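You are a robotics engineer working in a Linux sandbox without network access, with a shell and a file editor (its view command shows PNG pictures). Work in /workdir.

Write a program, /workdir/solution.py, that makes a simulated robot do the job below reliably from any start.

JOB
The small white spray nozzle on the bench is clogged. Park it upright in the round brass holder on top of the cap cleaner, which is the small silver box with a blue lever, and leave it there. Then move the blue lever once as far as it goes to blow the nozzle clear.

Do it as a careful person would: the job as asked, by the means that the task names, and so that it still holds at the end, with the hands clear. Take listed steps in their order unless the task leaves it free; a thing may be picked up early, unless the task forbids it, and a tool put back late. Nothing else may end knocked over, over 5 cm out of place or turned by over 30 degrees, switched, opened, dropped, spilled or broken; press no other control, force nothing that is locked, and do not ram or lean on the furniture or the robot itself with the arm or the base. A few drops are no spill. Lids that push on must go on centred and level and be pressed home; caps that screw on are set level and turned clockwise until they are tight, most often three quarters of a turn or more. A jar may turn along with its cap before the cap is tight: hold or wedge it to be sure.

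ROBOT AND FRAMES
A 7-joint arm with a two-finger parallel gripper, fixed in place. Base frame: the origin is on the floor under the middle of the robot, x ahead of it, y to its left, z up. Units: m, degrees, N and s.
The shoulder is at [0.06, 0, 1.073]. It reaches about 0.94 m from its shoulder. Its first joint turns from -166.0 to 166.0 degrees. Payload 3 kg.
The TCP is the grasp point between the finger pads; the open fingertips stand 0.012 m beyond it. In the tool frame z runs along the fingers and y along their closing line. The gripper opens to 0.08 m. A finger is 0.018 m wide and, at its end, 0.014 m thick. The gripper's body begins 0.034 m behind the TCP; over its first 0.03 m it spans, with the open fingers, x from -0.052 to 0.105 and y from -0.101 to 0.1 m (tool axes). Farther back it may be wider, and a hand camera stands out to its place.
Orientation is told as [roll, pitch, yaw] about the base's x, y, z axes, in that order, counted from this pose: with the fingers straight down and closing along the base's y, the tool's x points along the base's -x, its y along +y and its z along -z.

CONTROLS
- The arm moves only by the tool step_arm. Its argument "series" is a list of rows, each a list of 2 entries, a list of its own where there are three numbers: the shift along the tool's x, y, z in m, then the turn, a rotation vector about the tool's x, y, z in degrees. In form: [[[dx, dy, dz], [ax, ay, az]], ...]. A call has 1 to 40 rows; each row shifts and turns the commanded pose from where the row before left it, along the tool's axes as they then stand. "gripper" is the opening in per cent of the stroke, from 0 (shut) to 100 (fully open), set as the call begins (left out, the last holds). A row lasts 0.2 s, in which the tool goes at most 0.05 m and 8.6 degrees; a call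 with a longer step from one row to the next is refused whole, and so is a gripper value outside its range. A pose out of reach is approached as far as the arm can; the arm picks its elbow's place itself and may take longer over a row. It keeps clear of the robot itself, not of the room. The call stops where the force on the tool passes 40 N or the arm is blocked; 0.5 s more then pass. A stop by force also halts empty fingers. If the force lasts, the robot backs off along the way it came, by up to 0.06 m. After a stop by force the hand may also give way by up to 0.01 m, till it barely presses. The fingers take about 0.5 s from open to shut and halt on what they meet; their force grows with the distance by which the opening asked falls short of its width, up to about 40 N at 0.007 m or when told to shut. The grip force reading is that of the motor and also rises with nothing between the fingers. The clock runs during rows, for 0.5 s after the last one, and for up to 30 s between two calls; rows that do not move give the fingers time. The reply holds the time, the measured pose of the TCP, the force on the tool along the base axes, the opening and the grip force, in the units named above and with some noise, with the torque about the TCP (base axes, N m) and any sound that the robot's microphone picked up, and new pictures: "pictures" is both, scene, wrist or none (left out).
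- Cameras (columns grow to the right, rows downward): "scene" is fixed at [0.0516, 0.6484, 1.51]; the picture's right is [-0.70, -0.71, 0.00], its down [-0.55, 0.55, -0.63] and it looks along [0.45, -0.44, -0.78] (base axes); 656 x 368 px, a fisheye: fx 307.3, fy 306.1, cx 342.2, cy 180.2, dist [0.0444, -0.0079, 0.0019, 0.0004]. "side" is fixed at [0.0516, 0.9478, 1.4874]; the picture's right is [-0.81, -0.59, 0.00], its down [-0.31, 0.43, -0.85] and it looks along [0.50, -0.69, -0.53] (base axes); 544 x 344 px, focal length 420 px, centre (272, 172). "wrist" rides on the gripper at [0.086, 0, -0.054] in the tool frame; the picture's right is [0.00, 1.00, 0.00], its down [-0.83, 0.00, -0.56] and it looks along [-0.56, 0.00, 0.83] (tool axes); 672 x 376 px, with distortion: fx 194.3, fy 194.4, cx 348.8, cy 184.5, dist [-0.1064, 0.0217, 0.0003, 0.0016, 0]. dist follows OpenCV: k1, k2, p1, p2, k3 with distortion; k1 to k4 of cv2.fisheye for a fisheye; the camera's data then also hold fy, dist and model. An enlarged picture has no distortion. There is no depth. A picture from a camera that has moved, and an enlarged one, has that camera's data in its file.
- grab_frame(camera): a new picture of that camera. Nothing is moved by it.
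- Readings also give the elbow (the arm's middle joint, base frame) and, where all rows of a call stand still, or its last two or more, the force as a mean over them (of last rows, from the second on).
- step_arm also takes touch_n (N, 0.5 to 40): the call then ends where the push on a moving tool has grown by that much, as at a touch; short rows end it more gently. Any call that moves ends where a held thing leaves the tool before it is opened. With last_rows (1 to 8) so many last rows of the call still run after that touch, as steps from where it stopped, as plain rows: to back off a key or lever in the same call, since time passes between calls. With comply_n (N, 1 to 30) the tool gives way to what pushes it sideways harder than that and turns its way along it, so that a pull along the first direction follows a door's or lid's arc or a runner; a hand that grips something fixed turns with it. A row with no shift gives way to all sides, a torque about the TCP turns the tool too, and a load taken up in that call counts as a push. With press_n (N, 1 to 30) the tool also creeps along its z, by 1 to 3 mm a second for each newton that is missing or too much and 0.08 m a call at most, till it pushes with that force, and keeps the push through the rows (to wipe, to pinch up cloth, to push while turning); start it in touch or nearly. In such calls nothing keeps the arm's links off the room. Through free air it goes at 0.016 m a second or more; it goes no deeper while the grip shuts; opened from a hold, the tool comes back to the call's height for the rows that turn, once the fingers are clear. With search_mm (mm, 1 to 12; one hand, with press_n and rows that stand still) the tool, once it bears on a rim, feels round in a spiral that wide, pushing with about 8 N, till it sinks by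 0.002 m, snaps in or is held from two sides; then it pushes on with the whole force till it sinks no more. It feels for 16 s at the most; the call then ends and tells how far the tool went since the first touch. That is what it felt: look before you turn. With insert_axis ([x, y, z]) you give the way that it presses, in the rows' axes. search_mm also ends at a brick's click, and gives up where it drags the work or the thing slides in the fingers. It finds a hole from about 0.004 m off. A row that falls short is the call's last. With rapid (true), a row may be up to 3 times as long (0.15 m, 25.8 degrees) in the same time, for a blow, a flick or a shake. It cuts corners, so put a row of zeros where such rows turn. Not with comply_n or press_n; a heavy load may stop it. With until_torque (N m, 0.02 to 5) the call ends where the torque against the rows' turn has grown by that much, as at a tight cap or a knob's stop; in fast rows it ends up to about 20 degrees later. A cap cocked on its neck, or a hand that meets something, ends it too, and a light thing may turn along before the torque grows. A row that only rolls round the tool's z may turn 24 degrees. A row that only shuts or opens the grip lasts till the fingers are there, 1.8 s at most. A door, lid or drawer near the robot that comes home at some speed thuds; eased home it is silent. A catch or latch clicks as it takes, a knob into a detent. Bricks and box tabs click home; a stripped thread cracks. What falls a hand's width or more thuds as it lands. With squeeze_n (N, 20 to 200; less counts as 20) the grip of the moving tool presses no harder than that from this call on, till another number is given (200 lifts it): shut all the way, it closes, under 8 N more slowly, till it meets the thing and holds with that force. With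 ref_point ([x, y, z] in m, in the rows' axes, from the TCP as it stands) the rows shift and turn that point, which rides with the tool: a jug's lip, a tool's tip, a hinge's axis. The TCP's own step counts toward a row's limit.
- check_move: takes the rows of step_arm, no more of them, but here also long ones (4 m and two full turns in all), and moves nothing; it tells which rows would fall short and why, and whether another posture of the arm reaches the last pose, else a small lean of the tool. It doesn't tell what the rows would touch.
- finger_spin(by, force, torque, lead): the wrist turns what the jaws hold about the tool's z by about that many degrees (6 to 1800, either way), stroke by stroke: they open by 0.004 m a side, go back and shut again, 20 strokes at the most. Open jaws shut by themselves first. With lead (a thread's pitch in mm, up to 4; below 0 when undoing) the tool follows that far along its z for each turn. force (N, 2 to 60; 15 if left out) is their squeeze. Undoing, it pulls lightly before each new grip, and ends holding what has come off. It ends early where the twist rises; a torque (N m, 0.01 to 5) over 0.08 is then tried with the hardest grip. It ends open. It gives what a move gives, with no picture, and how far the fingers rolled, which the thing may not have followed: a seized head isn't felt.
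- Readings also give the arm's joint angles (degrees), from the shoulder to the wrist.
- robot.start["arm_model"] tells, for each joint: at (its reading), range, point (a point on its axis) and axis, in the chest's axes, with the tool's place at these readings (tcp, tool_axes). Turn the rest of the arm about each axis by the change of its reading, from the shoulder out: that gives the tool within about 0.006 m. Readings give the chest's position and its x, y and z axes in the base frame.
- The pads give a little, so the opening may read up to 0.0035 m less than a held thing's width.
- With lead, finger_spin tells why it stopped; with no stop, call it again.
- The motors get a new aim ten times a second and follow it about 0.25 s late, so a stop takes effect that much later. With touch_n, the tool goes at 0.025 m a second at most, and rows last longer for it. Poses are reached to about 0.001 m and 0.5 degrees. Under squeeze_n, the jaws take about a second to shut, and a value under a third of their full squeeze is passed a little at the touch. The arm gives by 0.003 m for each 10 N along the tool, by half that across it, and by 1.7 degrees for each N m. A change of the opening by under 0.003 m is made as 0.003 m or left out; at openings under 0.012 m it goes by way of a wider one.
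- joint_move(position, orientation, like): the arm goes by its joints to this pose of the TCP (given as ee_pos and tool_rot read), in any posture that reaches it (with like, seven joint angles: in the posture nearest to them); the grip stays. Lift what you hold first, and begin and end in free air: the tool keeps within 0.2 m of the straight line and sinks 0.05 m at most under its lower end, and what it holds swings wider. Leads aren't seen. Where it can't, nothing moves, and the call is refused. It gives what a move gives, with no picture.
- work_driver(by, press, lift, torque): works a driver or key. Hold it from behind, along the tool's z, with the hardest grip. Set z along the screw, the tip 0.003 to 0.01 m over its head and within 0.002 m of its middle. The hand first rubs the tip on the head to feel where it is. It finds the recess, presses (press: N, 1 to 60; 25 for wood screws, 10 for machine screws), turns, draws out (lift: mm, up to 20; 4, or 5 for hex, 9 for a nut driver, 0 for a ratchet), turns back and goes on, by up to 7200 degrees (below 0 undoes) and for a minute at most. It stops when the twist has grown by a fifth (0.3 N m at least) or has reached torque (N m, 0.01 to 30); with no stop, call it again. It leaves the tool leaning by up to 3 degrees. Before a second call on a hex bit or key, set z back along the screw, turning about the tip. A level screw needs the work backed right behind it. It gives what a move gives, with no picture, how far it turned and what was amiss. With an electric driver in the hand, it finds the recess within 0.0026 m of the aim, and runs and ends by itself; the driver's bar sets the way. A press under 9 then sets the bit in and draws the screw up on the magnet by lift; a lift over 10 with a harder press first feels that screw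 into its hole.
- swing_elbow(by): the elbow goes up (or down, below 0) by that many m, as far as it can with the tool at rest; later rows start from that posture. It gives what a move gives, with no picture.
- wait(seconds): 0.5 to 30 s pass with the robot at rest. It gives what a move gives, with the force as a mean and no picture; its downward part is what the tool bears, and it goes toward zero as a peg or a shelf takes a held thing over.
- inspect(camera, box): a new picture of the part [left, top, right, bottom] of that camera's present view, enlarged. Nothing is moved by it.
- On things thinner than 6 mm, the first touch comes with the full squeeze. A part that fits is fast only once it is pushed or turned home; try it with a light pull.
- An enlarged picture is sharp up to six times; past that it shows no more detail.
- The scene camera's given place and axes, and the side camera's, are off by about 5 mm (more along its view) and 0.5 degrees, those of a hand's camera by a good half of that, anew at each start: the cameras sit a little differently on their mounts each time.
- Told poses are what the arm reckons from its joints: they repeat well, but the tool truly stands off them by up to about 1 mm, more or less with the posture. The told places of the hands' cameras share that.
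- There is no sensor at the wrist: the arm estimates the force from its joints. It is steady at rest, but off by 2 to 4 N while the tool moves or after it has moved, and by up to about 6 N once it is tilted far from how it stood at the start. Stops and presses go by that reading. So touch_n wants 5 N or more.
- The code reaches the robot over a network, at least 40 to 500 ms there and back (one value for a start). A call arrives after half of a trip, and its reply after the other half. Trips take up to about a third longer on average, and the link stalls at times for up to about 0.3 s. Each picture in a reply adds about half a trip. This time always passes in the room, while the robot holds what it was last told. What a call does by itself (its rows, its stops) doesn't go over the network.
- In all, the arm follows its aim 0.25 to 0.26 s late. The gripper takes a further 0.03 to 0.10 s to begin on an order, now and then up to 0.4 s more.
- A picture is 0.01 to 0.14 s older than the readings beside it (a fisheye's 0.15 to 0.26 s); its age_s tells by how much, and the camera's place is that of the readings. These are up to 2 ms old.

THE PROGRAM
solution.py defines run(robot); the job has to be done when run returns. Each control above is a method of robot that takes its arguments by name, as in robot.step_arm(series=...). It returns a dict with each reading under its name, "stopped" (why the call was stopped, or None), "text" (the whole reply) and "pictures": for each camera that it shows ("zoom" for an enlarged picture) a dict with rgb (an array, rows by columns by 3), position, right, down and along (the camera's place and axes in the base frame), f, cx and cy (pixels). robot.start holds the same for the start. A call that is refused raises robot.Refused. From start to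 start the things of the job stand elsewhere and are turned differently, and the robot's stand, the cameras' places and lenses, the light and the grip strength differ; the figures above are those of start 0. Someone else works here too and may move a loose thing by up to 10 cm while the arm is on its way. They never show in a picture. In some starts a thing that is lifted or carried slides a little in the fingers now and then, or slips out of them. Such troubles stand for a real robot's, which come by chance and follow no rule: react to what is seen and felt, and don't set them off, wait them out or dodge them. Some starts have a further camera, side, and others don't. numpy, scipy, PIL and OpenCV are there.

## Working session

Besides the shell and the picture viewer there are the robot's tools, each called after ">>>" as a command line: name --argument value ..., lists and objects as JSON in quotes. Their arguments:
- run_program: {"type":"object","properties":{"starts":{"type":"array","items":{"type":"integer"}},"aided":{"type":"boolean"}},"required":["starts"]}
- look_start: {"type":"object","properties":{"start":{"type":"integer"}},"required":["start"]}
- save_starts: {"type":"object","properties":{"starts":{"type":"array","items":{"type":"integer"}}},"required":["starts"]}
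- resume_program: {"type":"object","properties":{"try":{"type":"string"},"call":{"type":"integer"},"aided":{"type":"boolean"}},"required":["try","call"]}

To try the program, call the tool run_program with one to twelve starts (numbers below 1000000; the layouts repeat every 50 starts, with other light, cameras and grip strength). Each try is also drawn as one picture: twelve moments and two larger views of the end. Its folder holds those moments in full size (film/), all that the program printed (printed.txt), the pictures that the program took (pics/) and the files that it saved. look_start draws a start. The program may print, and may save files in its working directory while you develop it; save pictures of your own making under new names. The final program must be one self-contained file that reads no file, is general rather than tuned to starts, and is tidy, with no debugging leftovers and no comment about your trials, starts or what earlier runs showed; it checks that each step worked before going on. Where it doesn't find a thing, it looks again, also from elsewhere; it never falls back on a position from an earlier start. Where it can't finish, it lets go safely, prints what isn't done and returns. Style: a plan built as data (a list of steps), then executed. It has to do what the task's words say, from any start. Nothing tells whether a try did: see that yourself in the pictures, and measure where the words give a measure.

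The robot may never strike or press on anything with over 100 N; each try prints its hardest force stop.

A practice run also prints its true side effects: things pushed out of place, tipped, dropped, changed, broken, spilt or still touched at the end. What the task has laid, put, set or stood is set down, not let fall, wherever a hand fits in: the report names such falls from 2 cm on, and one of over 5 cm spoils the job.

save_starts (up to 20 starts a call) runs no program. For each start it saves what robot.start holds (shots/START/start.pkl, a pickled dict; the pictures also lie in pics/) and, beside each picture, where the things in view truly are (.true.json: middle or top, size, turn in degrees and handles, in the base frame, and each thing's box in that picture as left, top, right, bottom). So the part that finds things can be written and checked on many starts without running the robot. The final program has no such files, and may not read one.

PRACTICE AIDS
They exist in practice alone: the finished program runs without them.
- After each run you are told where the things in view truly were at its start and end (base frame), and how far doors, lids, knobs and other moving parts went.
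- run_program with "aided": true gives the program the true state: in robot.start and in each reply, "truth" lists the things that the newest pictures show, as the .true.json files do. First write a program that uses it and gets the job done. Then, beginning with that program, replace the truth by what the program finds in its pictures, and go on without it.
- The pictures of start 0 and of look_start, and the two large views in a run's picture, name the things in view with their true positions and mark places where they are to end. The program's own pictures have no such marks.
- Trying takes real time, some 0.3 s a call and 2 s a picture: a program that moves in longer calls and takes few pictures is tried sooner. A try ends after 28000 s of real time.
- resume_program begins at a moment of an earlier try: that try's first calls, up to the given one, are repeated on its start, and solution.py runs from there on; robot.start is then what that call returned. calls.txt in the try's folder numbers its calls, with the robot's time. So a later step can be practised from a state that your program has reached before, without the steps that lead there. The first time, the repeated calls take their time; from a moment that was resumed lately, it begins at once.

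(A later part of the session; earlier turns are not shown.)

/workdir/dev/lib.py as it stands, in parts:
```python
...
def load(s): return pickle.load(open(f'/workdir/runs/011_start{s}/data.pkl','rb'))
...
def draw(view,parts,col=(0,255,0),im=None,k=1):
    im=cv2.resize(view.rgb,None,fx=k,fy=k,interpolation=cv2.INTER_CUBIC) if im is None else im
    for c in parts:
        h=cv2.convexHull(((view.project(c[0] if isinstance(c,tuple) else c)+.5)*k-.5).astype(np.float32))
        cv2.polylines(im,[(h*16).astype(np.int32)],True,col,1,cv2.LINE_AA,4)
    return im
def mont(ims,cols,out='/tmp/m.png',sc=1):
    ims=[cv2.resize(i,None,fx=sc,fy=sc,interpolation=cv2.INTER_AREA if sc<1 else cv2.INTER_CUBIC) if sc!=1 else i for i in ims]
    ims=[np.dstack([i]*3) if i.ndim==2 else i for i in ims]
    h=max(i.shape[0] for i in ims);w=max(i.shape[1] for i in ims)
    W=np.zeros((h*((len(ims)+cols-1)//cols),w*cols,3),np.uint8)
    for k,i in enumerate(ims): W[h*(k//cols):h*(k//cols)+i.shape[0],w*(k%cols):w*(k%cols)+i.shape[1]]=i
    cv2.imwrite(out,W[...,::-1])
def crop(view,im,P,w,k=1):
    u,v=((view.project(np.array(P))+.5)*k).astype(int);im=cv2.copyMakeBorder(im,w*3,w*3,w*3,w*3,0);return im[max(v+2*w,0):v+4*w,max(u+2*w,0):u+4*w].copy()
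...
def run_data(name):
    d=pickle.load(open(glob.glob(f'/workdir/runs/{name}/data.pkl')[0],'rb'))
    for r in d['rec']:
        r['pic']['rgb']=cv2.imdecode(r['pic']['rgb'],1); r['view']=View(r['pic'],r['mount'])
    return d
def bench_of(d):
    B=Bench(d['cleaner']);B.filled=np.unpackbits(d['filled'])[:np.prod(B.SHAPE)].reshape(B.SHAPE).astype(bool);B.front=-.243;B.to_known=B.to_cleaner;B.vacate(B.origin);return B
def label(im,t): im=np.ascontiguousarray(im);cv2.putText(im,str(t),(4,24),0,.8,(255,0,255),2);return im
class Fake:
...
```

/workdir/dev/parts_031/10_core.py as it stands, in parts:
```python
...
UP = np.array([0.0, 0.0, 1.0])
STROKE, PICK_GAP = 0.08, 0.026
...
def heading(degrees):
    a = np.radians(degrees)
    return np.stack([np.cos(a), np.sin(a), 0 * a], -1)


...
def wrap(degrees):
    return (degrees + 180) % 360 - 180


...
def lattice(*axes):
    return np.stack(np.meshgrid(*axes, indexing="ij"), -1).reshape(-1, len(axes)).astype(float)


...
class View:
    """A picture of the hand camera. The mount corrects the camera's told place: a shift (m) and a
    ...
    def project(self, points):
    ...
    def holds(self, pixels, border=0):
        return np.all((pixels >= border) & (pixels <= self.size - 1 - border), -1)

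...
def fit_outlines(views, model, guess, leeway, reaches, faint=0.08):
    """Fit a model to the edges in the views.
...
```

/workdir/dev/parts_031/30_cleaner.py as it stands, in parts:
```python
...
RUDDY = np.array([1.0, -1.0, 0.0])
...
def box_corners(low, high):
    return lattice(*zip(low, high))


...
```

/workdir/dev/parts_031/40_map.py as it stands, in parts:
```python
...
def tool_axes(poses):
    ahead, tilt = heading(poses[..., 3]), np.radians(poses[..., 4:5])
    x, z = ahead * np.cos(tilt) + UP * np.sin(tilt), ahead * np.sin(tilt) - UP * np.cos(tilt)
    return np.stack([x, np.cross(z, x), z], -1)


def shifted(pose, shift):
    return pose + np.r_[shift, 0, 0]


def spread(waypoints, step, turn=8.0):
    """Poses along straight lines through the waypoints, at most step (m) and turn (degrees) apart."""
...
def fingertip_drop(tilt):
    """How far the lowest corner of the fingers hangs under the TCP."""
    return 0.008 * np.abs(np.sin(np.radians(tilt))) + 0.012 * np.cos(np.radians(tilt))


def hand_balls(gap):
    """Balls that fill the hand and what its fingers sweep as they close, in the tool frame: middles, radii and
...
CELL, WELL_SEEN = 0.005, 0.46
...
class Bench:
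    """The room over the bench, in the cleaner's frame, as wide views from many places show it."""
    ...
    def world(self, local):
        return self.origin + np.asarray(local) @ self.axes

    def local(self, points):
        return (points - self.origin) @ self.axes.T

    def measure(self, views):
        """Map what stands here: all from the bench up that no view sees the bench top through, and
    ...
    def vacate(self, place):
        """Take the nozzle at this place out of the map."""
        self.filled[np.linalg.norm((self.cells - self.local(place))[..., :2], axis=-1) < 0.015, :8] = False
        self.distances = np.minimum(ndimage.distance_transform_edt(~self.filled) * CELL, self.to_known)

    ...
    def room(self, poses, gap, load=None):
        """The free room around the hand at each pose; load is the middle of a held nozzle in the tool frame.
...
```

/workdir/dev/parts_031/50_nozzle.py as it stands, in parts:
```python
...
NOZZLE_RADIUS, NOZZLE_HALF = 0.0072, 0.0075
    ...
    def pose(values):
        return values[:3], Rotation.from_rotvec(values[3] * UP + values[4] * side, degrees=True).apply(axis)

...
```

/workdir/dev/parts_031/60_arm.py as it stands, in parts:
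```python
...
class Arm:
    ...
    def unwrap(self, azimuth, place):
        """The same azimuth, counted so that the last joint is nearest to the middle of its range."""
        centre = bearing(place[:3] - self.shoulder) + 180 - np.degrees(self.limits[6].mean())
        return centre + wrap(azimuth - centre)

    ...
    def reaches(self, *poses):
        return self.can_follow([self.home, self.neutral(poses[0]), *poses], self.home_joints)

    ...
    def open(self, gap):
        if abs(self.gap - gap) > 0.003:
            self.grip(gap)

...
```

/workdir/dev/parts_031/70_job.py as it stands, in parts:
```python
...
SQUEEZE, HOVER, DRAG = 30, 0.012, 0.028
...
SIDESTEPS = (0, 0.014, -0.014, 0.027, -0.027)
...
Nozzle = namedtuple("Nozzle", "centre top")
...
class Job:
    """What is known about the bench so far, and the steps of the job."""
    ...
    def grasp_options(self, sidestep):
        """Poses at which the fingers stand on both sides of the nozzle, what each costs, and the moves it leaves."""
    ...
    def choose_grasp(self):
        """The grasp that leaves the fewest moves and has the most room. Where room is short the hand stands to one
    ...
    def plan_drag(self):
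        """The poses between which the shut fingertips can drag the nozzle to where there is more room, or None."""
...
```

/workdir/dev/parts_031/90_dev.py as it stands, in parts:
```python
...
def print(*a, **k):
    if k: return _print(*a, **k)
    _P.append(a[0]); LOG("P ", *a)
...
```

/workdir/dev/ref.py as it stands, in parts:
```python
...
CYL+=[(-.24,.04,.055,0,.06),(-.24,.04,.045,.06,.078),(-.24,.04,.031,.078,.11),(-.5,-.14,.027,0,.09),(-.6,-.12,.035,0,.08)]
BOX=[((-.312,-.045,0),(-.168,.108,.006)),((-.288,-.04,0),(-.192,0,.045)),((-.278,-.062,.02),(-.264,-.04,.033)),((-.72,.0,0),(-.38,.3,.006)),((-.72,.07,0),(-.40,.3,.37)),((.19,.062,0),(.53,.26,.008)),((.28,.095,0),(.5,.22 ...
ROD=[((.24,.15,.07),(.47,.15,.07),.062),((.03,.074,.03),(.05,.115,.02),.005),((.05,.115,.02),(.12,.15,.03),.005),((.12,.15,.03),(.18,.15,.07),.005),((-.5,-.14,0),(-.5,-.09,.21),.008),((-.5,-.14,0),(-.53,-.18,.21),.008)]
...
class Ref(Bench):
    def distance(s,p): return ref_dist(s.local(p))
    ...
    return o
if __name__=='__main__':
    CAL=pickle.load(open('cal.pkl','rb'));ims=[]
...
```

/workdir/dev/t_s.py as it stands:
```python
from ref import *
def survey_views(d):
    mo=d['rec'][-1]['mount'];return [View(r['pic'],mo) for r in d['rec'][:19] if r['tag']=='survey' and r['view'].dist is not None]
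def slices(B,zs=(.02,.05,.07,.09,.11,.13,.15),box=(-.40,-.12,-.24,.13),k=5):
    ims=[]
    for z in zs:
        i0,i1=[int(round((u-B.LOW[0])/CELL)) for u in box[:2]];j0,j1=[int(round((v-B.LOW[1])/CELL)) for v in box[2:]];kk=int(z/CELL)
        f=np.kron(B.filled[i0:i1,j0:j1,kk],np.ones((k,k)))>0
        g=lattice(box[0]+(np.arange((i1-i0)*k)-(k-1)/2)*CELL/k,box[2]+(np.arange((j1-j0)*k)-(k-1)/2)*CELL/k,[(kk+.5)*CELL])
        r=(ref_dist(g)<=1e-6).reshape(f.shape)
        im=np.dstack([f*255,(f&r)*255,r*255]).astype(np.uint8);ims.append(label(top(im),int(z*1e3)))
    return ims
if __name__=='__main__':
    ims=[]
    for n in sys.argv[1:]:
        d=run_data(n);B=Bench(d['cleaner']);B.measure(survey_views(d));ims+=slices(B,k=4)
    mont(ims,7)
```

```bash
cd /workdir; python3 - <<'E'
import json,glob,pickle,numpy as np
for s in list(range(40,50))+[29]:
    T={}
    for x in glob.glob(f'shots/{s}/pics/*.true.json'):
        T.update({t['name']:t for t in json.load(open(x))['things']})
    st=pickle.load(open(f'shots/{s}/start.pkl','rb'))
    ch=np.array(st['chest position']); sp=T['cap cleaner spigot']
    p=np.array(sp['top'])-ch-[.06,0,0]
    o=np.array(sp['top'])*[1,1,0];U=np.array(T['cap cleaner air lever']['axis']);U/=np.linalg.norm(U);V=np.cross([0,0,1],U)
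    L=lambda p:np.round([(np.array(p)-o)@U,(np.array(p)-o)@V,p[2]-.88],3)
    print(s,'r %.2f b %4d yaw %4d'%(np.hypot(*p[:2]),np.degrees(np.arctan2(p[1],p[0])),sp['yaw']),'noz',L(T['clogged nozzle']['centre']),'sh',L([.06,0,0])[:2])
    if s==48:
        for k,t in T.items():
            if 'mixer' in k: print(k,L(t.get('centre',t.get('top'))),{a:b for a,b in t.items() if a not in('name','box')})
E
cd dev; cat > t_sw.py <<'E'
from ref import *
d=run_data(sys.argv[1]);B=bench_of(d);P=B.world([-.271,-.055,.026]);ims=[]
for i,r in enumerate(d['rec']):
    v=r['view']
    if r['tag'] in('survey','look_round') and v.dist is not None and v.holds(v.project(P),10):
        k=6;im=cv2.resize(v.rgb,None,fx=k,fy=k,interpolation=cv2.INTER_CUBIC)
        ims.append(label(crop(v,im,P,150,k),f"{i} {r['tag'][:3]}"))
mont(ims[:15],5)
f=B.filled;i0,j0=((np.array([-.36,-.14])-B.LOW[:2])/CELL).round().astype(int)
h=np.where(f.any(-1),f.shape[2]-np.argmax(f[...,::-1],-1),0)
for j in range(j0+26,j0-1,-1): print('%4d '%(B.cells[0,j,1]*1e3)+''.join('%3d'%h[i,j] if h[i,j] else '  .' for i in range(i0,i0+34)))
print('     '+''.join('%-6d'%(B.cells[i,0,0]*1e3) for i in range(i0,i0+34,2)))
E
python3 t_sw.py 032_start48
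```

```text
40 r 0.60 b  -37 yaw  135 noz [-0.095 -0.172  0.007] sh [ 0.077 -0.598]
41 r 0.60 b   16 yaw -180 noz [ 0.039 -0.137  0.007] sh [ 0.17 -0.58]
42 r 0.59 b   66 yaw -135 noz [-0.09  -0.223  0.007] sh [ 0.212 -0.547]
43 r 0.57 b   61 yaw -135 noz [ 0.081 -0.114  0.007] sh [ 0.163 -0.547]
44 r 0.56 b   56 yaw -135 noz [-0.048 -0.174  0.007] sh [ 0.112 -0.548]
45 r 0.62 b   60 yaw -135 noz [ 0.115 -0.136  0.007] sh [ 0.162 -0.598]
46 r 0.54 b   12 yaw  180 noz [0.124 0.01  0.007] sh [ 0.12 -0.53]
47 r 0.75 b   88 yaw -135 noz [ 0.083 -0.037  0.007] sh [ 0.513 -0.548]
48 r 0.61 b   55 yaw -135 noz [-0.292 -0.062  0.007] sh [ 0.112 -0.598]
49 r 0.69 b  -85 yaw   90 noz [-0.099  0.037  0.007] sh [ 0.06 -0.69]
29 r 0.62 b   60 yaw -135 noz [-0.292 -0.073  0.007] sh [ 0.162 -0.598]
 -10   .  .  .  .  .  .  .  .  .  .  .  .  .  .  . 13 15 17 18 19 20 21 21 21 22 22 22 22 22 21 21 19 18 17
 -15   .  .  .  .  .  .  .  .  .  .  2  3  .  .  . 13 13 14 16 18 19 21 21 21 21 21 21 21 21 21 21 19 18 13
 -20   .  .  .  .  .  .  .  .  .  .  2  3  .  .  .  .  .  . 14 14 16 19 19 19 19 19 19 19 19 19 19  3  6 13
 -25   .  .  .  .  .  .  .  .  .  .  .  2  5  .  .  .  .  .  .  .  .  .  . 17 18 18 18 18 17  .  .  3  7 12
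 -30   .  .  .  .  .  .  .  .  .  .  .  2  3  4  7  7  7  7  7  .  .  .  .  .  .  .  .  .  .  .  . 11 11 13
 -34   .  .  .  .  .  .  .  .  .  .  2  2  3  3  4  7 10 10 10  7  .  8  8  1  5  5  5  .  .  .  . 11 11 12
 -39   .  .  .  .  .  .  .  .  .  .  2  3  3  4  4  5  6  8  9  .  8  .  5  5  3  3  3  2  3  3  . 11  3  3
 -44   .  .  .  .  .  .  .  .  .  .  .  .  3  3  4  4  5  5  6  7  6  .  .  .  .  .  .  .  .  .  .  .  .  .
 -49   .  .  .  .  .  .  .  .  .  .  .  .  .  .  .  .  .  5  5  7  .  .  .  .  .  .  .  .  .  .  .  .  .  .
 -54   .  .  .  .  .  .  .  .  .  .  .  .  .  .  .  .  .  5  5  6  .  .  .  .  .  .  .  .  .  .  .  .  .  .
 -60   .  .  .  .  .  .  .  .  .  .  .  .  .  .  .  .  .  .  5  .  .  .  .  .  .  .  .  .  .  .  .  .  .  .
 -65   .  .  .  .  .  .  .  .  .  .  .  .  .  .  .  .  .  .  .  .  .  .  .  .  .  .  .  .  .  .  .  .  .  .
 -70   .  .  .  .  .  .  .  .  .  .  .  .  .  .  .  .  .  .  .  .  .  .  .  .  .  .  .  .  .  .  .  .  .  .
 -75   .  .  .  .  .  .  .  .  .  .  .  .  .  .  .  .  .  .  .  .  .  .  .  .  .  .  .  .  .  .  .  .  .  .
 -80   .  .  .  .  .  .  .  .  .  .  .  .  .  .  .  .  .  .  .  .  .  .  .  .  .  .  .  .  .  .  .  .  .  .
 -85   .  .  .  .  .  .  .  .  .  .  .  .  .  .  .  .  .  .  .  .  .  .  .  .  .  .  .  .  .  .  .  .  .  .
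 -90   .  .  .  .  .  .  .  .  .  .  .  .  .  .  .  .  .  .  .  .  .  .  .  .  .  .  .  .  .  .  .  .  .  .
 -95   .  .  .  .  .  .  .  .  .  .  .  .  .  .  .  .  .  .  .  .  .  .  .  .  .  .  .  .  .  .  .  .  .  .
 -99   .  .  .  .  .  .  .  .  .  .  .  .  .  .  .  .  .  .  .  .  .  .  .  .  .  .  .  .  .  .  .  .  .  .
-104   .  .  .  .  .  .  .  .  .  .  .  .  .  .  .  .  .  .  .  .  .  .  .  .  .  .  .  .  .  .  .  .  .  .
-109   .  .  .  .  .  .  .  .  .  .  .  .  .  .  .  .  .  .  .  .  .  .  .  .  .  .  .  .  .  .  .  .  .  .
-114   .  .  .  .  .  .  .  .  .  .  .  .  .  .  .  .  .  .  .  .  .  .  .  .  .  .  .  .  .  .  .  .  .  .
-120   .  .  .  .  .  .  .  .  .  .  .  .  .  .  .  .  .  .  .  .  .  .  .  .  .  .  .  .  .  .  .  .  .  .
-125   .  .  .  .  .  .  .  .  .  .  .  .  .  .  .  .  .  .  .  .  .  .  .  .  .  .  .  .  .  .  .  .  .  .
-130   .  .  .  .  .  .  .  .  .  .  .  .  .  .  .  .  .  .  .  .  .  .  .  .  .  .  . 19 19  .  .  .  .  .
-135   .  .  .  .  .  .  .  .  .  .  .  .  .  .  .  .  .  .  .  .  .  .  .  .  . 21 22 22 22 22 22 22  .  .
-140   .  .  .  .  .  .  .  . 19 19 19 22 23 23 23 23 19  .  .  .  .  .  . 20 21 22 23 23 24 24 24 24 24  .
     -360  -350  -339  -330  -320  -310  -300  -290  -279  -270  -260  -250  -240  -229  -219  -209  -199  
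```

View /tmp/m.png

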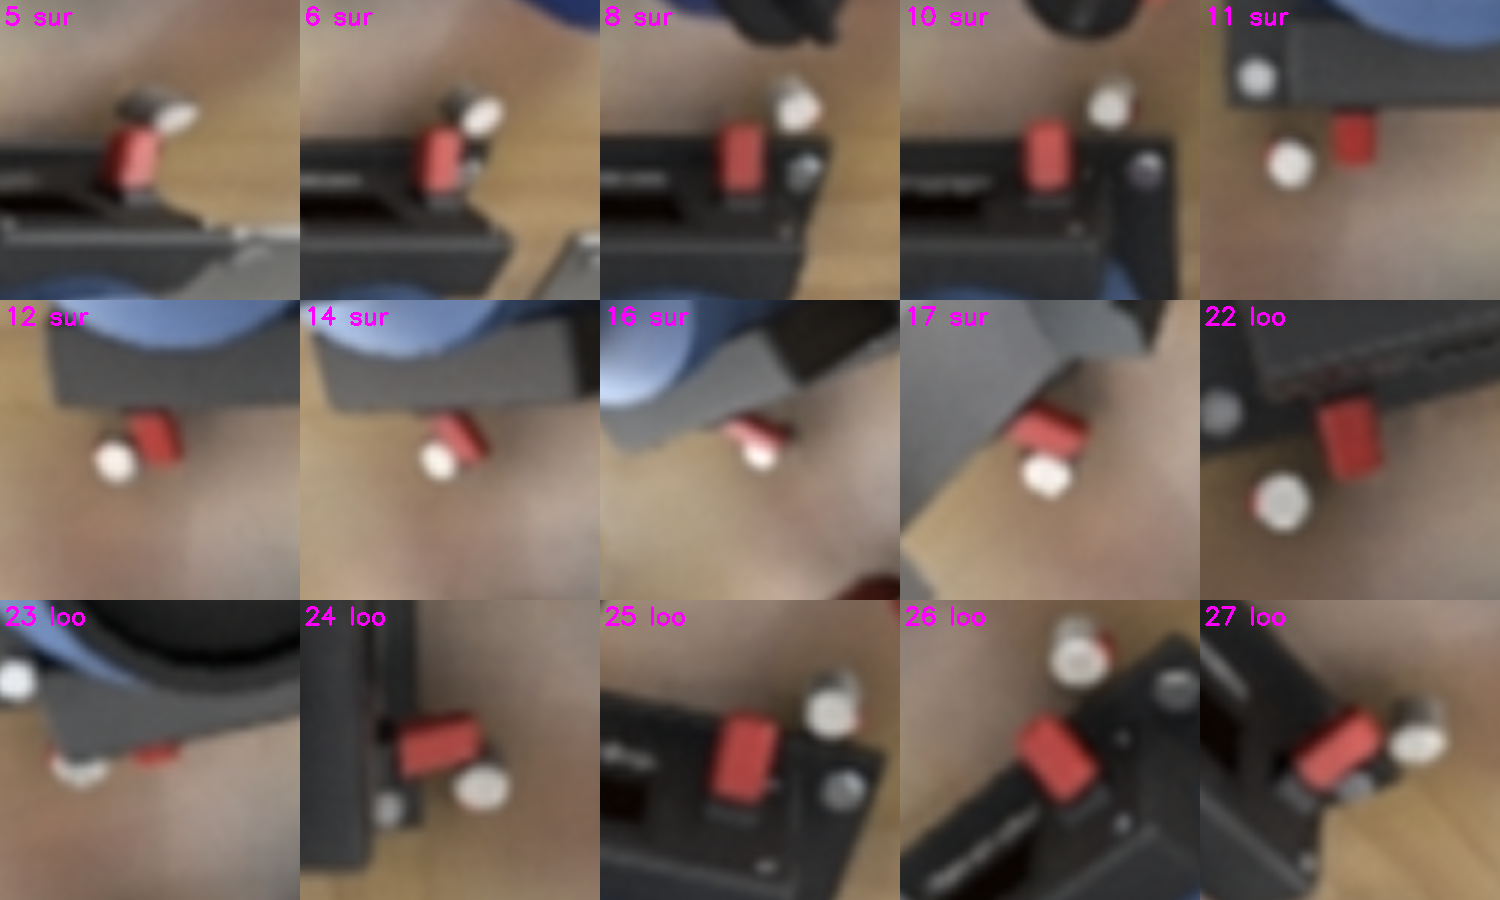

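```bash
cd /workdir/dev; cat > t_sw2.py <<'E'
from ref import *
d=run_data(sys.argv[1]);B=bench_of(d);P=B.world([-.271,-.055,.026]);ims=[]
V=[r['view'] for r in d['rec'] if r['tag'] in('survey','look_round') and r['view'].dist is not None and r['view'].holds(r['view'].project(P),10)]
V=[V[i] for i in (0,1,2,3,4,5,9,11,12,13,14)]
def corners(v):
    c=box_corners(-v[3:6],v[3:6]);return B.world(v[:3]+c@Rotation.from_euler('x',v[6],degrees=True).as_matrix().T)
v,sh=fit_outlines(V,lambda v,_:[(corners(v),RUDDY,24)],[-.271,-.053,.026,.006,.011,.004,0],[.005]*6+[30],(.004,.003,.002,.002))
print(v,np.mean(sh));print(B.local(corners(v)))
for w in V: ims.append(crop(w,draw(w,[corners(v)],k=6),P,130,6))
mont(ims,6)
E
python3 t_sw2.py 032_start48
```

```text
[-0.271  -0.0498  0.0231  0.0077  0.0123  0.0027 18.5435] 0.774371634830128
[[-0.2787 -0.0607  0.0166]
 [-0.2787 -0.0624  0.0217]
 [-0.2787 -0.0373  0.0245]
 [-0.2787 -0.039   0.0295]
 [-0.2633 -0.0607  0.0166]
 [-0.2633 -0.0624  0.0217]
 [-0.2633 -0.0373  0.0245]
 [-0.2633 -0.039   0.0295]]
```

View /tmp/m.png

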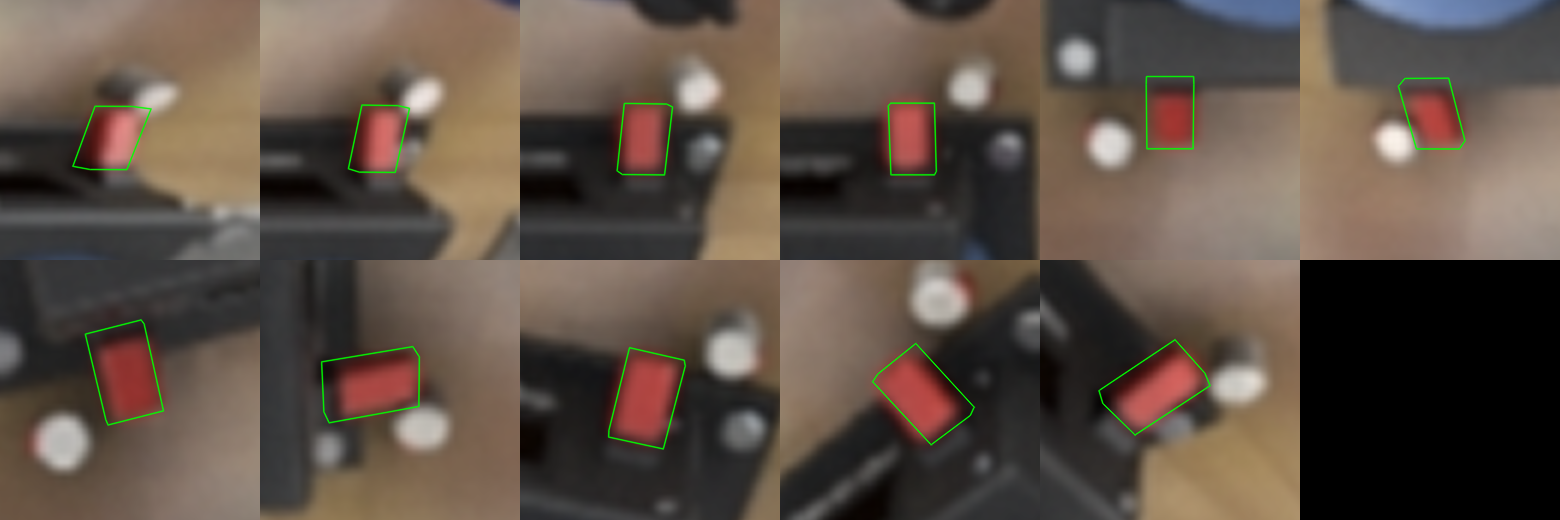

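```bash
cd /workdir/dev; nproc; sed -i 's/((-.278,-.062,.02),(-.264,-.04,.033))/((-.277,-.0615,.017),(-.265,-.04,.03))/' ref.py; cat t_g2.py | head -40; cat t_d.py | head -30
```

```text
2
from t_s import *
from t_ref import truth_of
def why(B,pose,gap):
    m,r,w=hand_balls(gap);P=pose[:3]+m@tool_axes(pose).T;q=(B.distance(P)-r)/w;k=q.argmin();return f"{q[k]*1e3:.0f} ball{(m[k]*1e3).round().astype(int)} at{(B.local(P[k])*1e3).round().astype(int)}"
for a in sys.argv[1:]:
    n,u,v=a.split(':');s=int(n.split('start')[1]);d=run_data(n);j=Job(Fake(s));j.cleaner=d['cleaner'];j.rim=d['rim'];B=j.bench=Bench(d['cleaner']);B.measure(survey_views(d));R=Ref(d['cleaner'])
    B.vacate(np.array(truth_of(s)['clogged nozzle']['centre']));p=B.world(np.array([float(u),float(v),7.5])/1e3);B.vacate(p);j.nozzle=Nozzle(p,UP);L=[]
    for sd in SIDESTEPS:
        gap=PICK_GAP+2*abs(sd);P,c,m=j.grasp_options(sd);r=np.concatenate([R.room(x,gap) for x in np.array_split(P,6)]);L+=[(r[i],sd,gap,P[i]) for i in np.argsort(-r)[:40]]
    L.sort(key=lambda x:-x[0]);seen=[];print(a)
    for r,sd,gap,P in L:
        if any(abs(wrap(P[3]-q[3]))<25 and abs(P[4]-q[4])<20 for q in seen): continue
        seen.append(P);print('  ref',round(r*1e3),sd,round(P[3]-B.yaw)%360,P[4],'reach',j.arm.foresee([j.arm.home,j.arm.neutral(P),P],j.arm.home_joints) is not None,j.arm.reaches([P],B),'map',why(B,P,gap))
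        if len(seen)>3: break
from lib import *
ims=[]
for n in sys.argv[1:]:
    d=run_data(n);B=Bench(d['cleaner']);c=np.array(d['truth']['clogged caps dish']['centre'])
    best=min((r for r in d['rec'] if r['view'].dist is not None),key=lambda r:np.linalg.norm(r['view'].project(c)-r['view'].centre)+300*np.linalg.norm(r['view'].eye-c))
    v=best['view'];ims.append(label(cv2.resize(crop(v,v.rgb,c,60),None,fx=3,fy=3,interpolation=cv2.INTER_CUBIC),n[9:]));print(n,(B.local(c)*1e3).round())
mont(ims,3)
```

```bash
cd /workdir/dev; ls -d ../runs/*_start*29 ../runs/*_start*79 ../runs/*_start*48 2>/dev/null | tr '\n' ' '; cat > t_corner.py <<'E'
from ref import *
def views_of(d):
    sv=[r for r in d['rec'] if r['tag']=='survey' and r['view'].dist is not None][:9]
    lr=[r for r in d['rec'] if r['tag']=='look_round' and r['view'].dist is not None][:6]
    mo=d['rec'][-1]['mount']
    return [View(r['pic'],mo) for r in sv+lr]
def clear(R,poses,gap):
    m,r,w=hand_balls(gap);P=poses[...,None,:3]+m@tool_axes(poses).swapaxes(-1,-2);return (R.distance(P)-r).min()
def setup(n,noz):
    s=int(n.split('start')[1]);d=run_data(n);j=Job(Fake(s));j.cleaner=d['cleaner'];j.rim=d['rim'];B=j.bench=Bench(d['cleaner']);B.measure(views_of(d))
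    B.vacate(B.world(noz));return j,B,Ref(d['cleaner'])
if __name__=='__main__':
  for n,noz in(('032_start48',(-.291,-.063,.0075)),('030_start329',(-.292,-.073,.0075))):
    j,B,R=setup(n,np.array(noz));f0=B.filled.copy();print(n)
    for u,v in [(noz[0]*1e3,noz[1]*1e3),(-300,-58),(-270,-80),(-250,-62),(-230,-62),(-260,-110),(-320,-70),(-325,-20),(-260,-150)]:
        B.filled=f0.copy();p=B.world(np.array([u,v,7.5])/1e3);B.vacate(p);j.nozzle=Nozzle(p,UP)
        g=j.choose_grasp();dr=j.plan_drag()
        print((u,v),'grasp',g.pose is not None and (round(g.pose[3]-B.yaw)%360,int(g.pose[4]),round(g.gap*1e3),int(g.moves),'room %.1f true %.1f'%(g.room*1e3,1e3*clear(R,np.array([g.pose,shifted(g.pose,HOVER*UP)]),g.gap))),
              'drag',dr is not None and (round(dr[0,3]-B.yaw)%360,((dr[1]-dr[0])[:3]@B.axes.T*1e3).round()[:2],'room %.1f true %.1f'%(1e3*B.room(spread(dr,.004),0).min(),1e3*clear(R,spread(dr,.004),0))))
E
time python3 t_corner.py
```

```text
../runs/011_start29 ../runs/013_start29 ../runs/017_start29 ../runs/022_start129 ../runs/023_start179 ../runs/029_start229 ../runs/030_start329 ../runs/031_start48 ../runs/032_start48 032_start48
(-291.0, -63.0) grasp (240, -10, 54, 1, 'room 3.3 true -1.3') drag (105, array([ 14., -24.]), 'room -2.4 true -2.6')
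(-300, -58) grasp (250, 0, 80, 1, 'room 9.3 true -3.8') drag False
(-270, -80) grasp (105, -10, 80, 1, 'room 3.9 true 3.0') drag False
(-250, -62) grasp (115, 10, 54, 1, 'room -3.7 true 0.4') drag False
(-230, -62) grasp (55, 10, 54, 1, 'room 1.4 true -1.0') drag False
(-260, -110) grasp (105, -28, 80, 1, 'room 1.6 true -1.9') drag False
(-320, -70) grasp (95, 0, 26, 1, 'room 11.5 true 11.1') drag (105, array([-28.,  -0.]), 'room 2.1 true 14.1')
(-325, -20) grasp (355, 18, 80, 1, 'room 9.1 true 5.1') drag False
(-260, -150) grasp False drag False
030_start329
(-292.0, -73.0) grasp (240, 0, 80, 1, 'room 8.5 true 6.1') drag (105, array([-27.,  -7.]), 'room 5.1 true 3.3')
(-300, -58) grasp (245, 0, 80, 1, 'room 11.0 true -1.7') drag False
(-270, -80) grasp (105, -10, 80, 1, 'room 3.9 true 3.1') drag False
(-250, -62) grasp (115, 18, 26, 1, 'room -5.3 true -5.6') drag False
(-230, -62) grasp (60, 10, 54, 1, 'room -1.6 true 1.4') drag False
(-260, -110) grasp (115, -20, 26, 1, 'room 1.3 true 0.3') drag False
(-320, -70) grasp (250, 10, 54, 1, 'room 16.0 true 12.9') drag (105, array([-20., -20.]), 'room 2.3 true 2.3')
(-325, -20) grasp (350, 18, 80, 1, 'room 9.9 true 4.6') drag False
(-260, -150) grasp False drag False
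real	0m40.277s
user	0m38.762s
sys	0m1.218s
```

```bash
cd /workdir/dev; cat > t_corner2.py <<'E'
from t_corner import *
j,B,R=setup('032_start48',np.array((-.291,-.063,.0075)))
for u,v in((-292,-62),(-292,-73),(-300,-58)):
    p=B.world(np.array([u,v,7.5])/1e3);j.nozzle=Nozzle(p,UP);L=[];print(u,v)
    for sd in SIDESTEPS:
        gap=PICK_GAP+2*abs(sd);P,c,m=j.grasp_options(sd);mm,r,w=hand_balls(gap)
        q=np.concatenate([np.minimum(*[((R.distance(x[:,None,:3]+h*UP+mm@tool_axes(x).swapaxes(-1,-2))-r)/np.maximum(w,.5)).min(-1) for h in(0,HOVER)]) for x in np.array_split(P,8)])
        L+=[(q[i],sd,gap,P[i]) for i in np.argsort(-q)[:60]]
    L.sort(key=lambda x:-x[0]);seen=[]
    for r,sd,gap,P in L:
        if any(abs(wrap(P[3]-q[3]))<20 and abs(P[4]-q[4])<15 for q in seen): continue
        seen.append(P);print('  ref %.1f true %.1f'%(r*1e3,clear(R,P[None],gap)*1e3),sd,round(P[3]-B.yaw)%360,P[4],'reach',j.arm.reaches(P),'map %.1f'%(1e3*B.room(P,gap)))
        if len(seen)>4: break
    # drags with offsets
    az,ti,ox,oy=lattice(range(0,360,10),(-10,0,10,20),(-.004,0,.004),(-.008,-.004,0,.004,.008)).T
    P=np.c_[p+(NOZZLE_HALF+fingertip_drop(ti))[:,None]*UP+ox[:,None]*heading(az)+oy[:,None]*heading(az+90),j.arm.unwrap(az,p),ti]
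    mm,r,w=hand_balls(0);q=((R.distance(P[:,None,:3]+mm@tool_axes(P).swapaxes(-1,-2))-r)/np.maximum(w,.5)).min(-1)
    for i in np.argsort(-q)[:4]: print('  drag %.1f'%(q[i]*1e3),round(az[i]-B.yaw)%360,ti[i],ox[i],oy[i],'map %.1f'%(1e3*B.room(P[i],0)),j.arm.reaches(P[i]))
    k=(ti==0)
    for i in np.argsort(-q+9*~k)[:3]: print('  drag0 %.1f'%(q[i]*1e3),round(az[i]-B.yaw)%360,ti[i],ox[i],oy[i],'map %.1f'%(1e3*B.room(P[i],0)),j.arm.reaches(P[i]))
E
time python3 t_corner2.py
```

```text
-292 -62
  ref 5.6 true 2.8 -0.014 225 -10.0 reach True map -1.5
  ref 3.5 true 2.9 0.027 50 18.0 reach True map -4.4
  ref 0.8 true 0.4 -0.014 205 0.0 reach False map -12.0
  ref 0.3 true 1.2 -0.014 245 -10.0 reach True map 2.1
  ref -0.3 true -0.3 0.014 20 0.0 reach True map -16.9
  drag 14.2 105 0.0 0.0 0.008 map -3.3 True
  drag 13.9 105 0.0 -0.004 0.008 map 0.5 True
  drag 10.8 105 0.0 0.004 0.008 map -7.1 True
  drag 10.5 105 -10.0 -0.004 0.008 map -10.0 True
  drag0 14.2 105 0.0 0.0 0.008 map -3.3 True
  drag0 13.9 105 0.0 -0.004 0.008 map 0.5 True
  drag0 10.8 105 0.0 0.004 0.008 map -7.1 True
-292 -73
  ref 14.3 true 9.0 -0.027 240 0.0 reach True map 7.3
  ref 9.4 true 4.7 0.027 85 0.0 reach True map -2.2
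  ref 5.0 true 5.0 0.027 65 10.0 reach True map -9.0
  ref 4.2 true 2.8 -0.027 220 -10.0 reach True map -2.3
  ref 4.0 true 3.1 -0.027 245 -20.0 reach True map 0.8
  drag 15.3 105 -10.0 0.0 0.008 map -3.3 True
  drag 13.4 105 -10.0 0.0 0.004 map -3.9 True
  drag 13.1 105 -10.0 -0.004 0.004 map -0.1 True
  drag 12.8 105 -10.0 0.004 0.004 map -7.6 True
  drag0 11.9 105 0.0 0.004 0.004 map 2.9 True
  drag0 10.5 105 0.0 0.004 0.008 map 3.5 True
  drag0 10.4 115 0.0 0.0 0.004 map -5.9 True
-300 -58
  ref 5.6 true 2.8 -0.027 235 -10.0 reach True map 13.4
  ref 5.0 true 3.5 0.014 55 18.0 reach True map -2.7
  ref 4.0 true 2.8 -0.027 215 -10.0 reach False map -1.4
  ref 1.9 true 1.1 0 230 10.0 reach True map -9.4
  ref 1.9 true 0.9 0.027 5 30.0 reach True map -11.3
  drag 15.1 95 10.0 0.004 0.008 map 10.4 True
  drag 14.8 95 0.0 0.0 0.008 map 4.6 True
  drag 14.7 95 0.0 -0.004 0.008 map 6.2 True
  drag 14.5 235 0.0 0.0 -0.008 map 0.6 True
  drag0 14.8 95 0.0 0.0 0.008 map 4.6 True
  drag0 14.7 95 0.0 -0.004 0.008 map 6.2 True
  drag0 14.5 235 0.0 0.0 -0.008 map 0.6 True
real	0m20.926s
user	0m20.504s
sys	0m0.532s
```

```bash
cd /workdir/dev; cat > t_corner3.py <<'E'
from t_corner import *
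def why(B,pose,gap,n=3):
    m,r,w=hand_balls(gap);P=pose[:3]+m@tool_axes(pose).T;q=(B.distance(P)-r)/w
    return ' | '.join(f"{q[k]*1e3:.0f} ball{(m[k]*1e3).round().astype(int)} at{(B.local(P[k])*1e3).round().astype(int)}" for k in np.argsort(q)[:n])
if __name__=='__main__':
  j,B,R=setup('032_start48',np.array((-.291,-.063,.0075)))
  p=B.world(np.array([-292,-62,7.5])/1e3)
  for az,ox,oy in((105,0,.008),(105,-.004,.008),(95,0,.008),(235,0,-.008),(250,0,-.008)):
    a=az+B.yaw;P=np.r_[p+(NOZZLE_HALF+.012)*UP+ox*heading(a)+oy*heading(a+90),a,0];print(az,ox,oy,why(B,P,0),'\n    ref',why(R,P,0,2))
  f=B.filled;i0,j0=((np.array([-.40,-.20])-B.LOW[:2])/CELL).round().astype(int)
  h=np.where(f.any(-1),f.shape[2]-np.argmax(f[...,::-1],-1),0)
  for j in range(j0+56,j0-1,-1): print('%4d '%round(B.cells[0,j,1]*1e3)+''.join('%3d'%h[i,j] if h[i,j] else '  .' for i in range(i0,i0+48)))
  print('     '+''.join('%-6d'%round(B.cells[i,0,0]*1e3) for i in range(i0,i0+48,2)))
E
time python3 t_corner3.py
```

```text
105 0 0.008 -3 ball[  0  80 -64] at[-222  -43   91] | -1 ball[  7  91 -46] at[-214  -34   73] | 1 ball[  7  74 -46] at[-230  -38   73] 
    ref 15 ball[  7  91 -46] at[-214  -34   73] | 15 ball[  7  74 -46] at[-230  -38   73]
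105 -0.004 0.008 1 ball[  0  80 -64] at[-221  -47   91] | 3 ball[  7  91 -46] at[-213  -38   73] | 5 ball[  7  74 -46] at[-229  -42   73] 
    ref 14 ball[-41  -7 -55] at[-295 -109   82] | 14 ball[-41  -7 -77] at[-295 -109  104]
95 0 0.008 1 ball[ 94  10 -60] at[-298   32   87] | 5 ball[ 82  10 -68] at[-297   20   95] | 9 ball[  0  80 -64] at[-220  -56   91] 
    ref 7 ball[ 94  10 -60] at[-298   32   87] | 14 ball[ 82  10 -68] at[-297   20   95]
235 0 -0.008 -1 ball[-41   7 -55] at[-281  -20   82] | 1 ball[-41  -7 -55] at[-269  -28   82] | 3 ball[  7 -91 -46] at[-228 -115   73] 
    ref 8 ball[  7 -91 -46] at[-228 -115   73] | 11 ball[  0 -80 -64] at[-233 -103   91]
250 0 -0.008 -9 ball[100 -10 -73] at[-324 -157  100] | -9 ball[ 94 -10 -60] at[-322 -151   87] | -6 ball[ 82 -10 -68] at[-318 -140   95] 
    ref -10 ball[ 94 -10 -60] at[-322 -151   87] | -9 ball[100 -10 -73] at[-324 -157  100]
  80  48 48  .  .  .  .  .  .  .  .  .  .  .  .  .  .  .  .  . 12 12 12 12 12 13 15 16 17 17 17 18 18 18 18 18 18 18 18 18 18 18 14 13 14  3  .  .  .
  75  48  .  .  .  .  .  .  .  .  .  .  .  .  .  .  .  .  .  . 12 12 12 12 12 14 15 18 19 22 22 22 23 23 23 23 22 22 19 19 19 18 17 14 14 12  6  2  .
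  70  48  .  .  .  .  .  .  .  .  .  .  .  .  .  .  .  .  .  . 13 13 13 12 14 15 18 19 21 23 23 23 24 24 24 24 23 23 22 20 19 19 18 17 14 12 11  2  .
  65  48  .  .  .  .  .  .  .  .  .  .  .  .  .  .  .  .  .  . 12 13 14 14 15 16 19 21 23 23 24 24 24 24 24 24 24 23 24 22 20 20 19 18 17 13 12 11  .
  60   .  .  .  .  .  .  .  .  .  .  .  .  .  .  .  .  .  .  . 13 14 14 14 15 16 20 23 23 24 24 24 24 25 25 25 25 25 24 24 21 20 20 19 17 14 13 11  .
  55   .  .  .  .  .  .  .  .  .  .  .  .  .  .  .  .  .  .  . 13 14 14 15 16 17 22 23 24 24 24 25 25 25 25 25 25 25 24 24 23 20 20 19 18 15 14 11  .
  50   .  .  .  .  .  .  .  .  .  .  .  .  .  .  .  .  .  .  . 13 13 13 15 16 18 23 23 24 24 24 25 26 26 26 26 26 25 25 24 24 20 20 20 19 16 14  3  .
  45   .  .  .  .  .  .  .  .  .  .  .  .  .  .  .  .  .  .  . 13 14 14 15 16 18 23 23 24 24 24 25 26 26 26 26 26 25 25 24 24 22 21 20 19 16 14  3  .
  40   .  .  .  .  .  .  .  .  .  .  .  .  .  .  .  .  .  .  .  . 14 14 15 16 18 23 23 24 25 25 26 26 26 26 26 26 26 25 25 24 22 21 20 18 16 12  2  .
  35   .  .  .  .  .  .  .  .  .  .  .  .  .  .  .  .  .  .  3  5 15 15 15 16 18 23 24 24 25 26 26 27 27 27 26 26 26 25 25 24 22 21 20 18 16 12  2  .
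  30   .  .  .  .  .  .  .  .  .  .  .  .  .  .  .  .  .  .  .  . 15 16 16 16 18 23 24 24 25 26 26 27 27 27 26 26 26 25 25 24 21 21 20 18 16 12  2  1
  25   .  .  .  .  .  .  .  .  .  .  .  .  .  .  .  .  .  .  .  . 14 16 17 18 18 23 24 24 25 26 26 27 27 27 27 26 26 25 25 24 21 21 18 18 15 12  2  1
  20   .  .  .  .  .  .  .  .  .  .  .  .  .  .  .  .  .  .  .  . 13 16 17 18 19 22 23 24 24 25 26 27 27 27 27 26 26 25 25 23 21 19 18 18 15 12  2  .
  15   .  .  .  .  .  .  .  .  .  .  .  .  .  .  .  .  .  .  .  . 12 16 17 18 19 20 23 24 24 24 25 27 27 27 27 26 26 25 25 21 20 19 18 17 13 11  1  1
  10   .  .  .  .  .  .  .  .  .  .  .  .  .  .  .  .  .  .  .  . 12 15 17 18 19 20 21 23 24 24 25 26 26 26 26 26 26 25 21 21 20 19 18 15 13  6  3  2
   5   .  .  .  .  .  .  .  .  .  .  .  .  .  .  .  .  .  .  .  .  . 13 16 17 19 20 21 21 22 24 24 25 26 26 26 25 25 22 21 21 20 19 18 15 11  4  .  .
   0   .  .  .  .  .  .  .  .  .  .  .  .  .  .  .  .  .  .  .  .  . 11 14 16 18 19 20 20 20 21 22 22 22 22 22 22 22 22 21 20 20 19 17 14 11  5  .  .
  -5   .  .  .  .  .  .  .  .  .  .  .  .  .  .  .  .  .  .  .  .  .  . 12 14 17 17 18 19 20 21 21 21 22 22 22 22 22 22 21 20 19 17 15 12 11  .  .  .
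 -10   .  .  .  .  .  .  .  .  .  .  .  .  .  .  .  .  .  .  .  .  .  .  . 13 15 17 18 19 20 21 21 21 22 22 22 22 22 21 21 19 18 17 14  2  .  .  .  .
 -15   .  .  .  .  .  .  .  .  .  .  .  .  .  .  .  .  .  .  2  3  .  .  . 13 13 14 16 18 19 21 21 21 21 21 21 21 21 21 21 19 18 13 12 12 12  .  2  .
 -20   .  .  .  .  .  .  .  .  .  .  .  .  .  .  .  .  .  .  2  3  .  .  .  .  .  . 14 14 16 19 19 19 19 19 19 19 19 19 19  3  6 13 13 13 12  4  3  .
 -25   .  .  .  .  .  .  .  .  .  .  .  .  .  .  .  .  .  .  .  2  5  .  .  .  .  .  .  .  .  .  . 17 18 18 18 18 17  .  .  3  7 12 13 13 12  4  2  .
 -30   .  .  .  .  .  .  .  .  .  .  .  .  .  .  .  .  .  .  .  2  3  4  7  7  7  7  7  .  .  .  .  .  .  .  .  .  .  .  . 11 11 13 13 13  7  .  .  .
 -35   .  .  .  .  .  .  .  .  .  .  .  .  .  .  .  .  .  .  2  2  3  3  4  7 10 10 10  7  .  8  8  1  5  5  5  .  .  .  . 11 11 12 12 12  4  .  2  .
 -40   .  .  .  .  .  .  .  .  .  .  .  .  .  .  .  .  .  .  2  3  3  4  4  5  6  8  9  .  8  .  5  5  3  3  3  2  3  3  . 11  3  3  .  3  4  3  .  .
 -45   .  .  .  .  .  .  .  .  .  .  .  .  .  .  .  .  .  .  .  .  3  3  4  4  5  5  6  7  6  .  .  .  .  .  .  .  .  .  .  .  .  .  .  .  .  .  .  .
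 -50   .  .  .  .  .  .  .  .  .  .  .  .  .  .  .  .  .  .  .  .  .  .  .  .  .  5  5  7  .  .  .  .  .  .  .  .  .  .  .  .  .  .  .  .  .  .  .  .
 -55   .  .  .  .  .  .  .  .  .  .  .  .  .  .  .  .  .  .  .  .  .  .  .  .  .  5  5  6  .  .  .  .  .  .  .  .  .  .  .  .  .  .  .  .  .  .  .  .
 -60   .  .  .  .  .  .  .  .  .  .  .  .  .  .  .  .  .  .  .  .  .  .  .  .  .  .  5  .  .  .  .  .  .  .  .  .  .  .  .  .  .  .  .  .  .  .  .  .
 -65   .  .  .  .  .  .  .  .  .  .  .  .  .  .  .  .  .  .  .  .  .  .  .  .  .  .  .  .  .  .  .  .  .  .  .  .  .  .  .  .  .  .  .  .  .  .  .  .
 -70   .  .  .  .  .  .  .  .  .  .  .  .  .  .  .  .  .  .  .  .  .  .  .  .  .  .  .  .  .  .  .  .  .  .  .  .  .  .  .  .  .  .  .  .  .  .  .  .
 -75   .  .  .  .  .  .  .  .  .  .  .  .  .  .  .  .  .  .  .  .  .  .  .  .  .  .  .  .  .  .  .  .  .  .  .  .  .  .  .  .  .  .  .  .  .  .  .  .
 -80   .  .  .  .  .  .  .  .  .  .  .  .  .  .  .  .  .  .  .  .  .  .  .  .  .  .  .  .  .  .  .  .  .  .  .  .  .  .  .  .  .  .  .  .  .  .  .  .
 -85   .  .  .  .  .  .  .  .  .  .  .  .  .  .  .  .  .  .  .  .  .  .  .  .  .  .  .  .  .  .  .  .  .  .  .  .  .  .  .  .  .  .  .  .  .  .  .  .
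 -90   .  .  .  .  .  .  .  .  .  .  .  .  .  .  .  .  .  .  .  .  .  .  .  .  .  .  .  .  .  .  .  .  .  .  .  .  .  .  .  .  .  .  .  .  .  .  .  .
 -95   .  .  .  .  .  .  .  .  .  .  .  .  .  .  .  .  .  .  .  .  .  .  .  .  .  .  .  .  .  .  .  .  .  .  .  .  .  .  .  .  .  .  .  .  .  .  .  .
-100   .  .  .  .  .  .  .  .  .  .  .  .  .  .  .  .  .  .  .  .  .  .  .  .  .  .  .  .  .  .  .  .  .  .  .  .  .  .  .  .  .  .  .  .  .  .  .  .
-105   .  .  .  .  .  .  .  .  .  .  .  .  .  .  .  .  .  .  .  .  .  .  .  .  .  .  .  .  .  .  .  .  .  .  .  .  .  .  .  .  .  .  .  .  .  .  .  .
-110   .  .  .  .  .  .  .  .  .  .  .  .  .  .  .  .  .  .  .  .  .  .  .  .  .  .  .  .  .  .  .  .  .  .  .  .  .  .  .  .  .  .  .  .  .  .  .  .
-115   .  .  .  .  .  .  .  .  .  .  .  .  .  .  .  .  .  .  .  .  .  .  .  .  .  .  .  .  .  .  .  .  .  .  .  .  .  .  .  .  .  .  .  .  .  .  .  .
-120   .  .  .  .  .  .  .  .  .  .  .  .  .  .  .  .  .  .  .  .  .  .  .  .  .  .  .  .  .  .  .  .  .  .  .  .  .  .  .  .  .  .  .  .  .  .  .  .
-125   .  .  .  .  .  .  .  .  .  .  .  .  .  .  .  .  .  .  .  .  .  .  .  .  .  .  .  .  .  .  .  .  .  .  .  .  .  .  .  .  .  .  .  .  .  .  .  .
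-130   .  .  .  .  .  .  .  .  .  .  .  .  .  .  .  .  .  .  .  .  .  .  .  .  .  .  .  .  .  .  .  .  .  .  . 19 19  .  .  .  .  .  .  .  .  .  .  .
-135   .  .  .  .  .  .  .  .  .  .  .  .  .  .  .  .  .  .  .  .  .  .  .  .  .  .  .  .  .  .  .  .  . 21 22 22 22 22 22 22  .  .  .  .  .  .  .  .
-140   .  .  .  .  .  .  .  .  .  .  .  .  .  .  .  . 19 19 19 22 23 23 23 23 19  .  .  .  .  .  . 20 21 22 23 23 24 24 24 24 24  .  .  .  .  .  .  .
-145   .  .  .  .  .  .  .  .  .  .  .  .  .  .  .  . 21 21 29 29 30 29 28 25 25  .  .  .  .  .  . 21 22 22 29 29 30 30 29 28 26 23  .  .  .  .  .  .
-150   .  .  .  .  .  .  .  .  .  .  .  .  .  .  . 21 21 21 30 31 31 31 31 30 25 19  .  .  .  .  . 21 22 29 30 30 31 31 31 31 29 23 20  .  .  .  .  .
-155   .  .  .  .  .  .  .  .  .  .  .  .  .  .  . 21 22 30 31 33 33 33 33 31 26 23  .  .  .  .  . 21 22 30 32 33 33 33 32 31 30 23 20  .  .  .  .  .
-160   .  .  .  .  .  .  .  .  .  .  .  .  .  .  . 21 23 30 31 33 33 33 33 31 26 23  .  .  .  .  . 21 22 30 32 33 33 33 33 31 30 23 21  .  .  .  .  .
-165   .  .  .  .  .  .  .  .  .  .  .  .  .  .  . 21 23 30 31 33 33 33 33 31 26 23  .  .  .  .  . 21 22 30 32 33 33 33 33 31 30 22 21  .  .  .  .  .
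-170   .  .  .  .  .  .  .  .  .  .  .  .  .  .  . 21 23 29 31 32 32 32 31 30 23 22  .  .  .  .  . 21 22 29 31 31 31 31 31 31 28 22 20  .  .  .  .  .
-175   .  .  .  .  .  .  .  .  .  .  .  .  .  .  . 21 21 22 29 31 31 31 30 29 22 21  .  .  .  .  . 21 22 29 30 30 30 30 30 29 25 22  .  .  .  .  .  .
-180   .  .  .  .  .  .  .  .  .  .  .  .  .  .  . 18 20 21 22 29 29 29 23 23 22 19  .  .  .  .  . 19 21 23 25 22 23 23 23 23 23 19  .  .  .  .  .  .
-185   .  .  .  .  .  .  .  .  .  .  .  .  .  .  .  .  . 21 21 21 21 22 22 22 20  .  .  .  .  .  .  . 19 21 22 22 22 22 22 22 20  .  .  .  .  .  .  .
-190   .  .  .  .  .  .  .  .  .  .  .  .  .  .  .  .  .  .  .  . 19 19 19  .  .  .  .  .  .  .  .  .  . 20 20 20 20 20 20 20  .  .  .  .  .  .  .  .
-195   .  .  .  .  .  .  .  .  .  .  .  .  .  .  .  .  .  .  .  .  .  .  .  .  .  .  .  .  .  .  .  .  .  .  .  .  .  .  .  .  .  .  .  .  .  .  .  .
-200   .  .  .  .  .  .  .  .  .  .  .  .  .  .  .  .  .  .  .  .  .  .  .  .  .  .  .  .  .  .  .  .  .  .  .  .  .  .  .  .  .  .  .  .  .  .  .  .
     -400  -390  -380  -370  -360  -350  -340  -330  -320  -310  -300  -290  -280  -270  -260  -250  -240  -230  -220  -210  -200  -190  -180  -170  
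real	0m9.144s
user	0m8.925s
sys	0m0.440s
```

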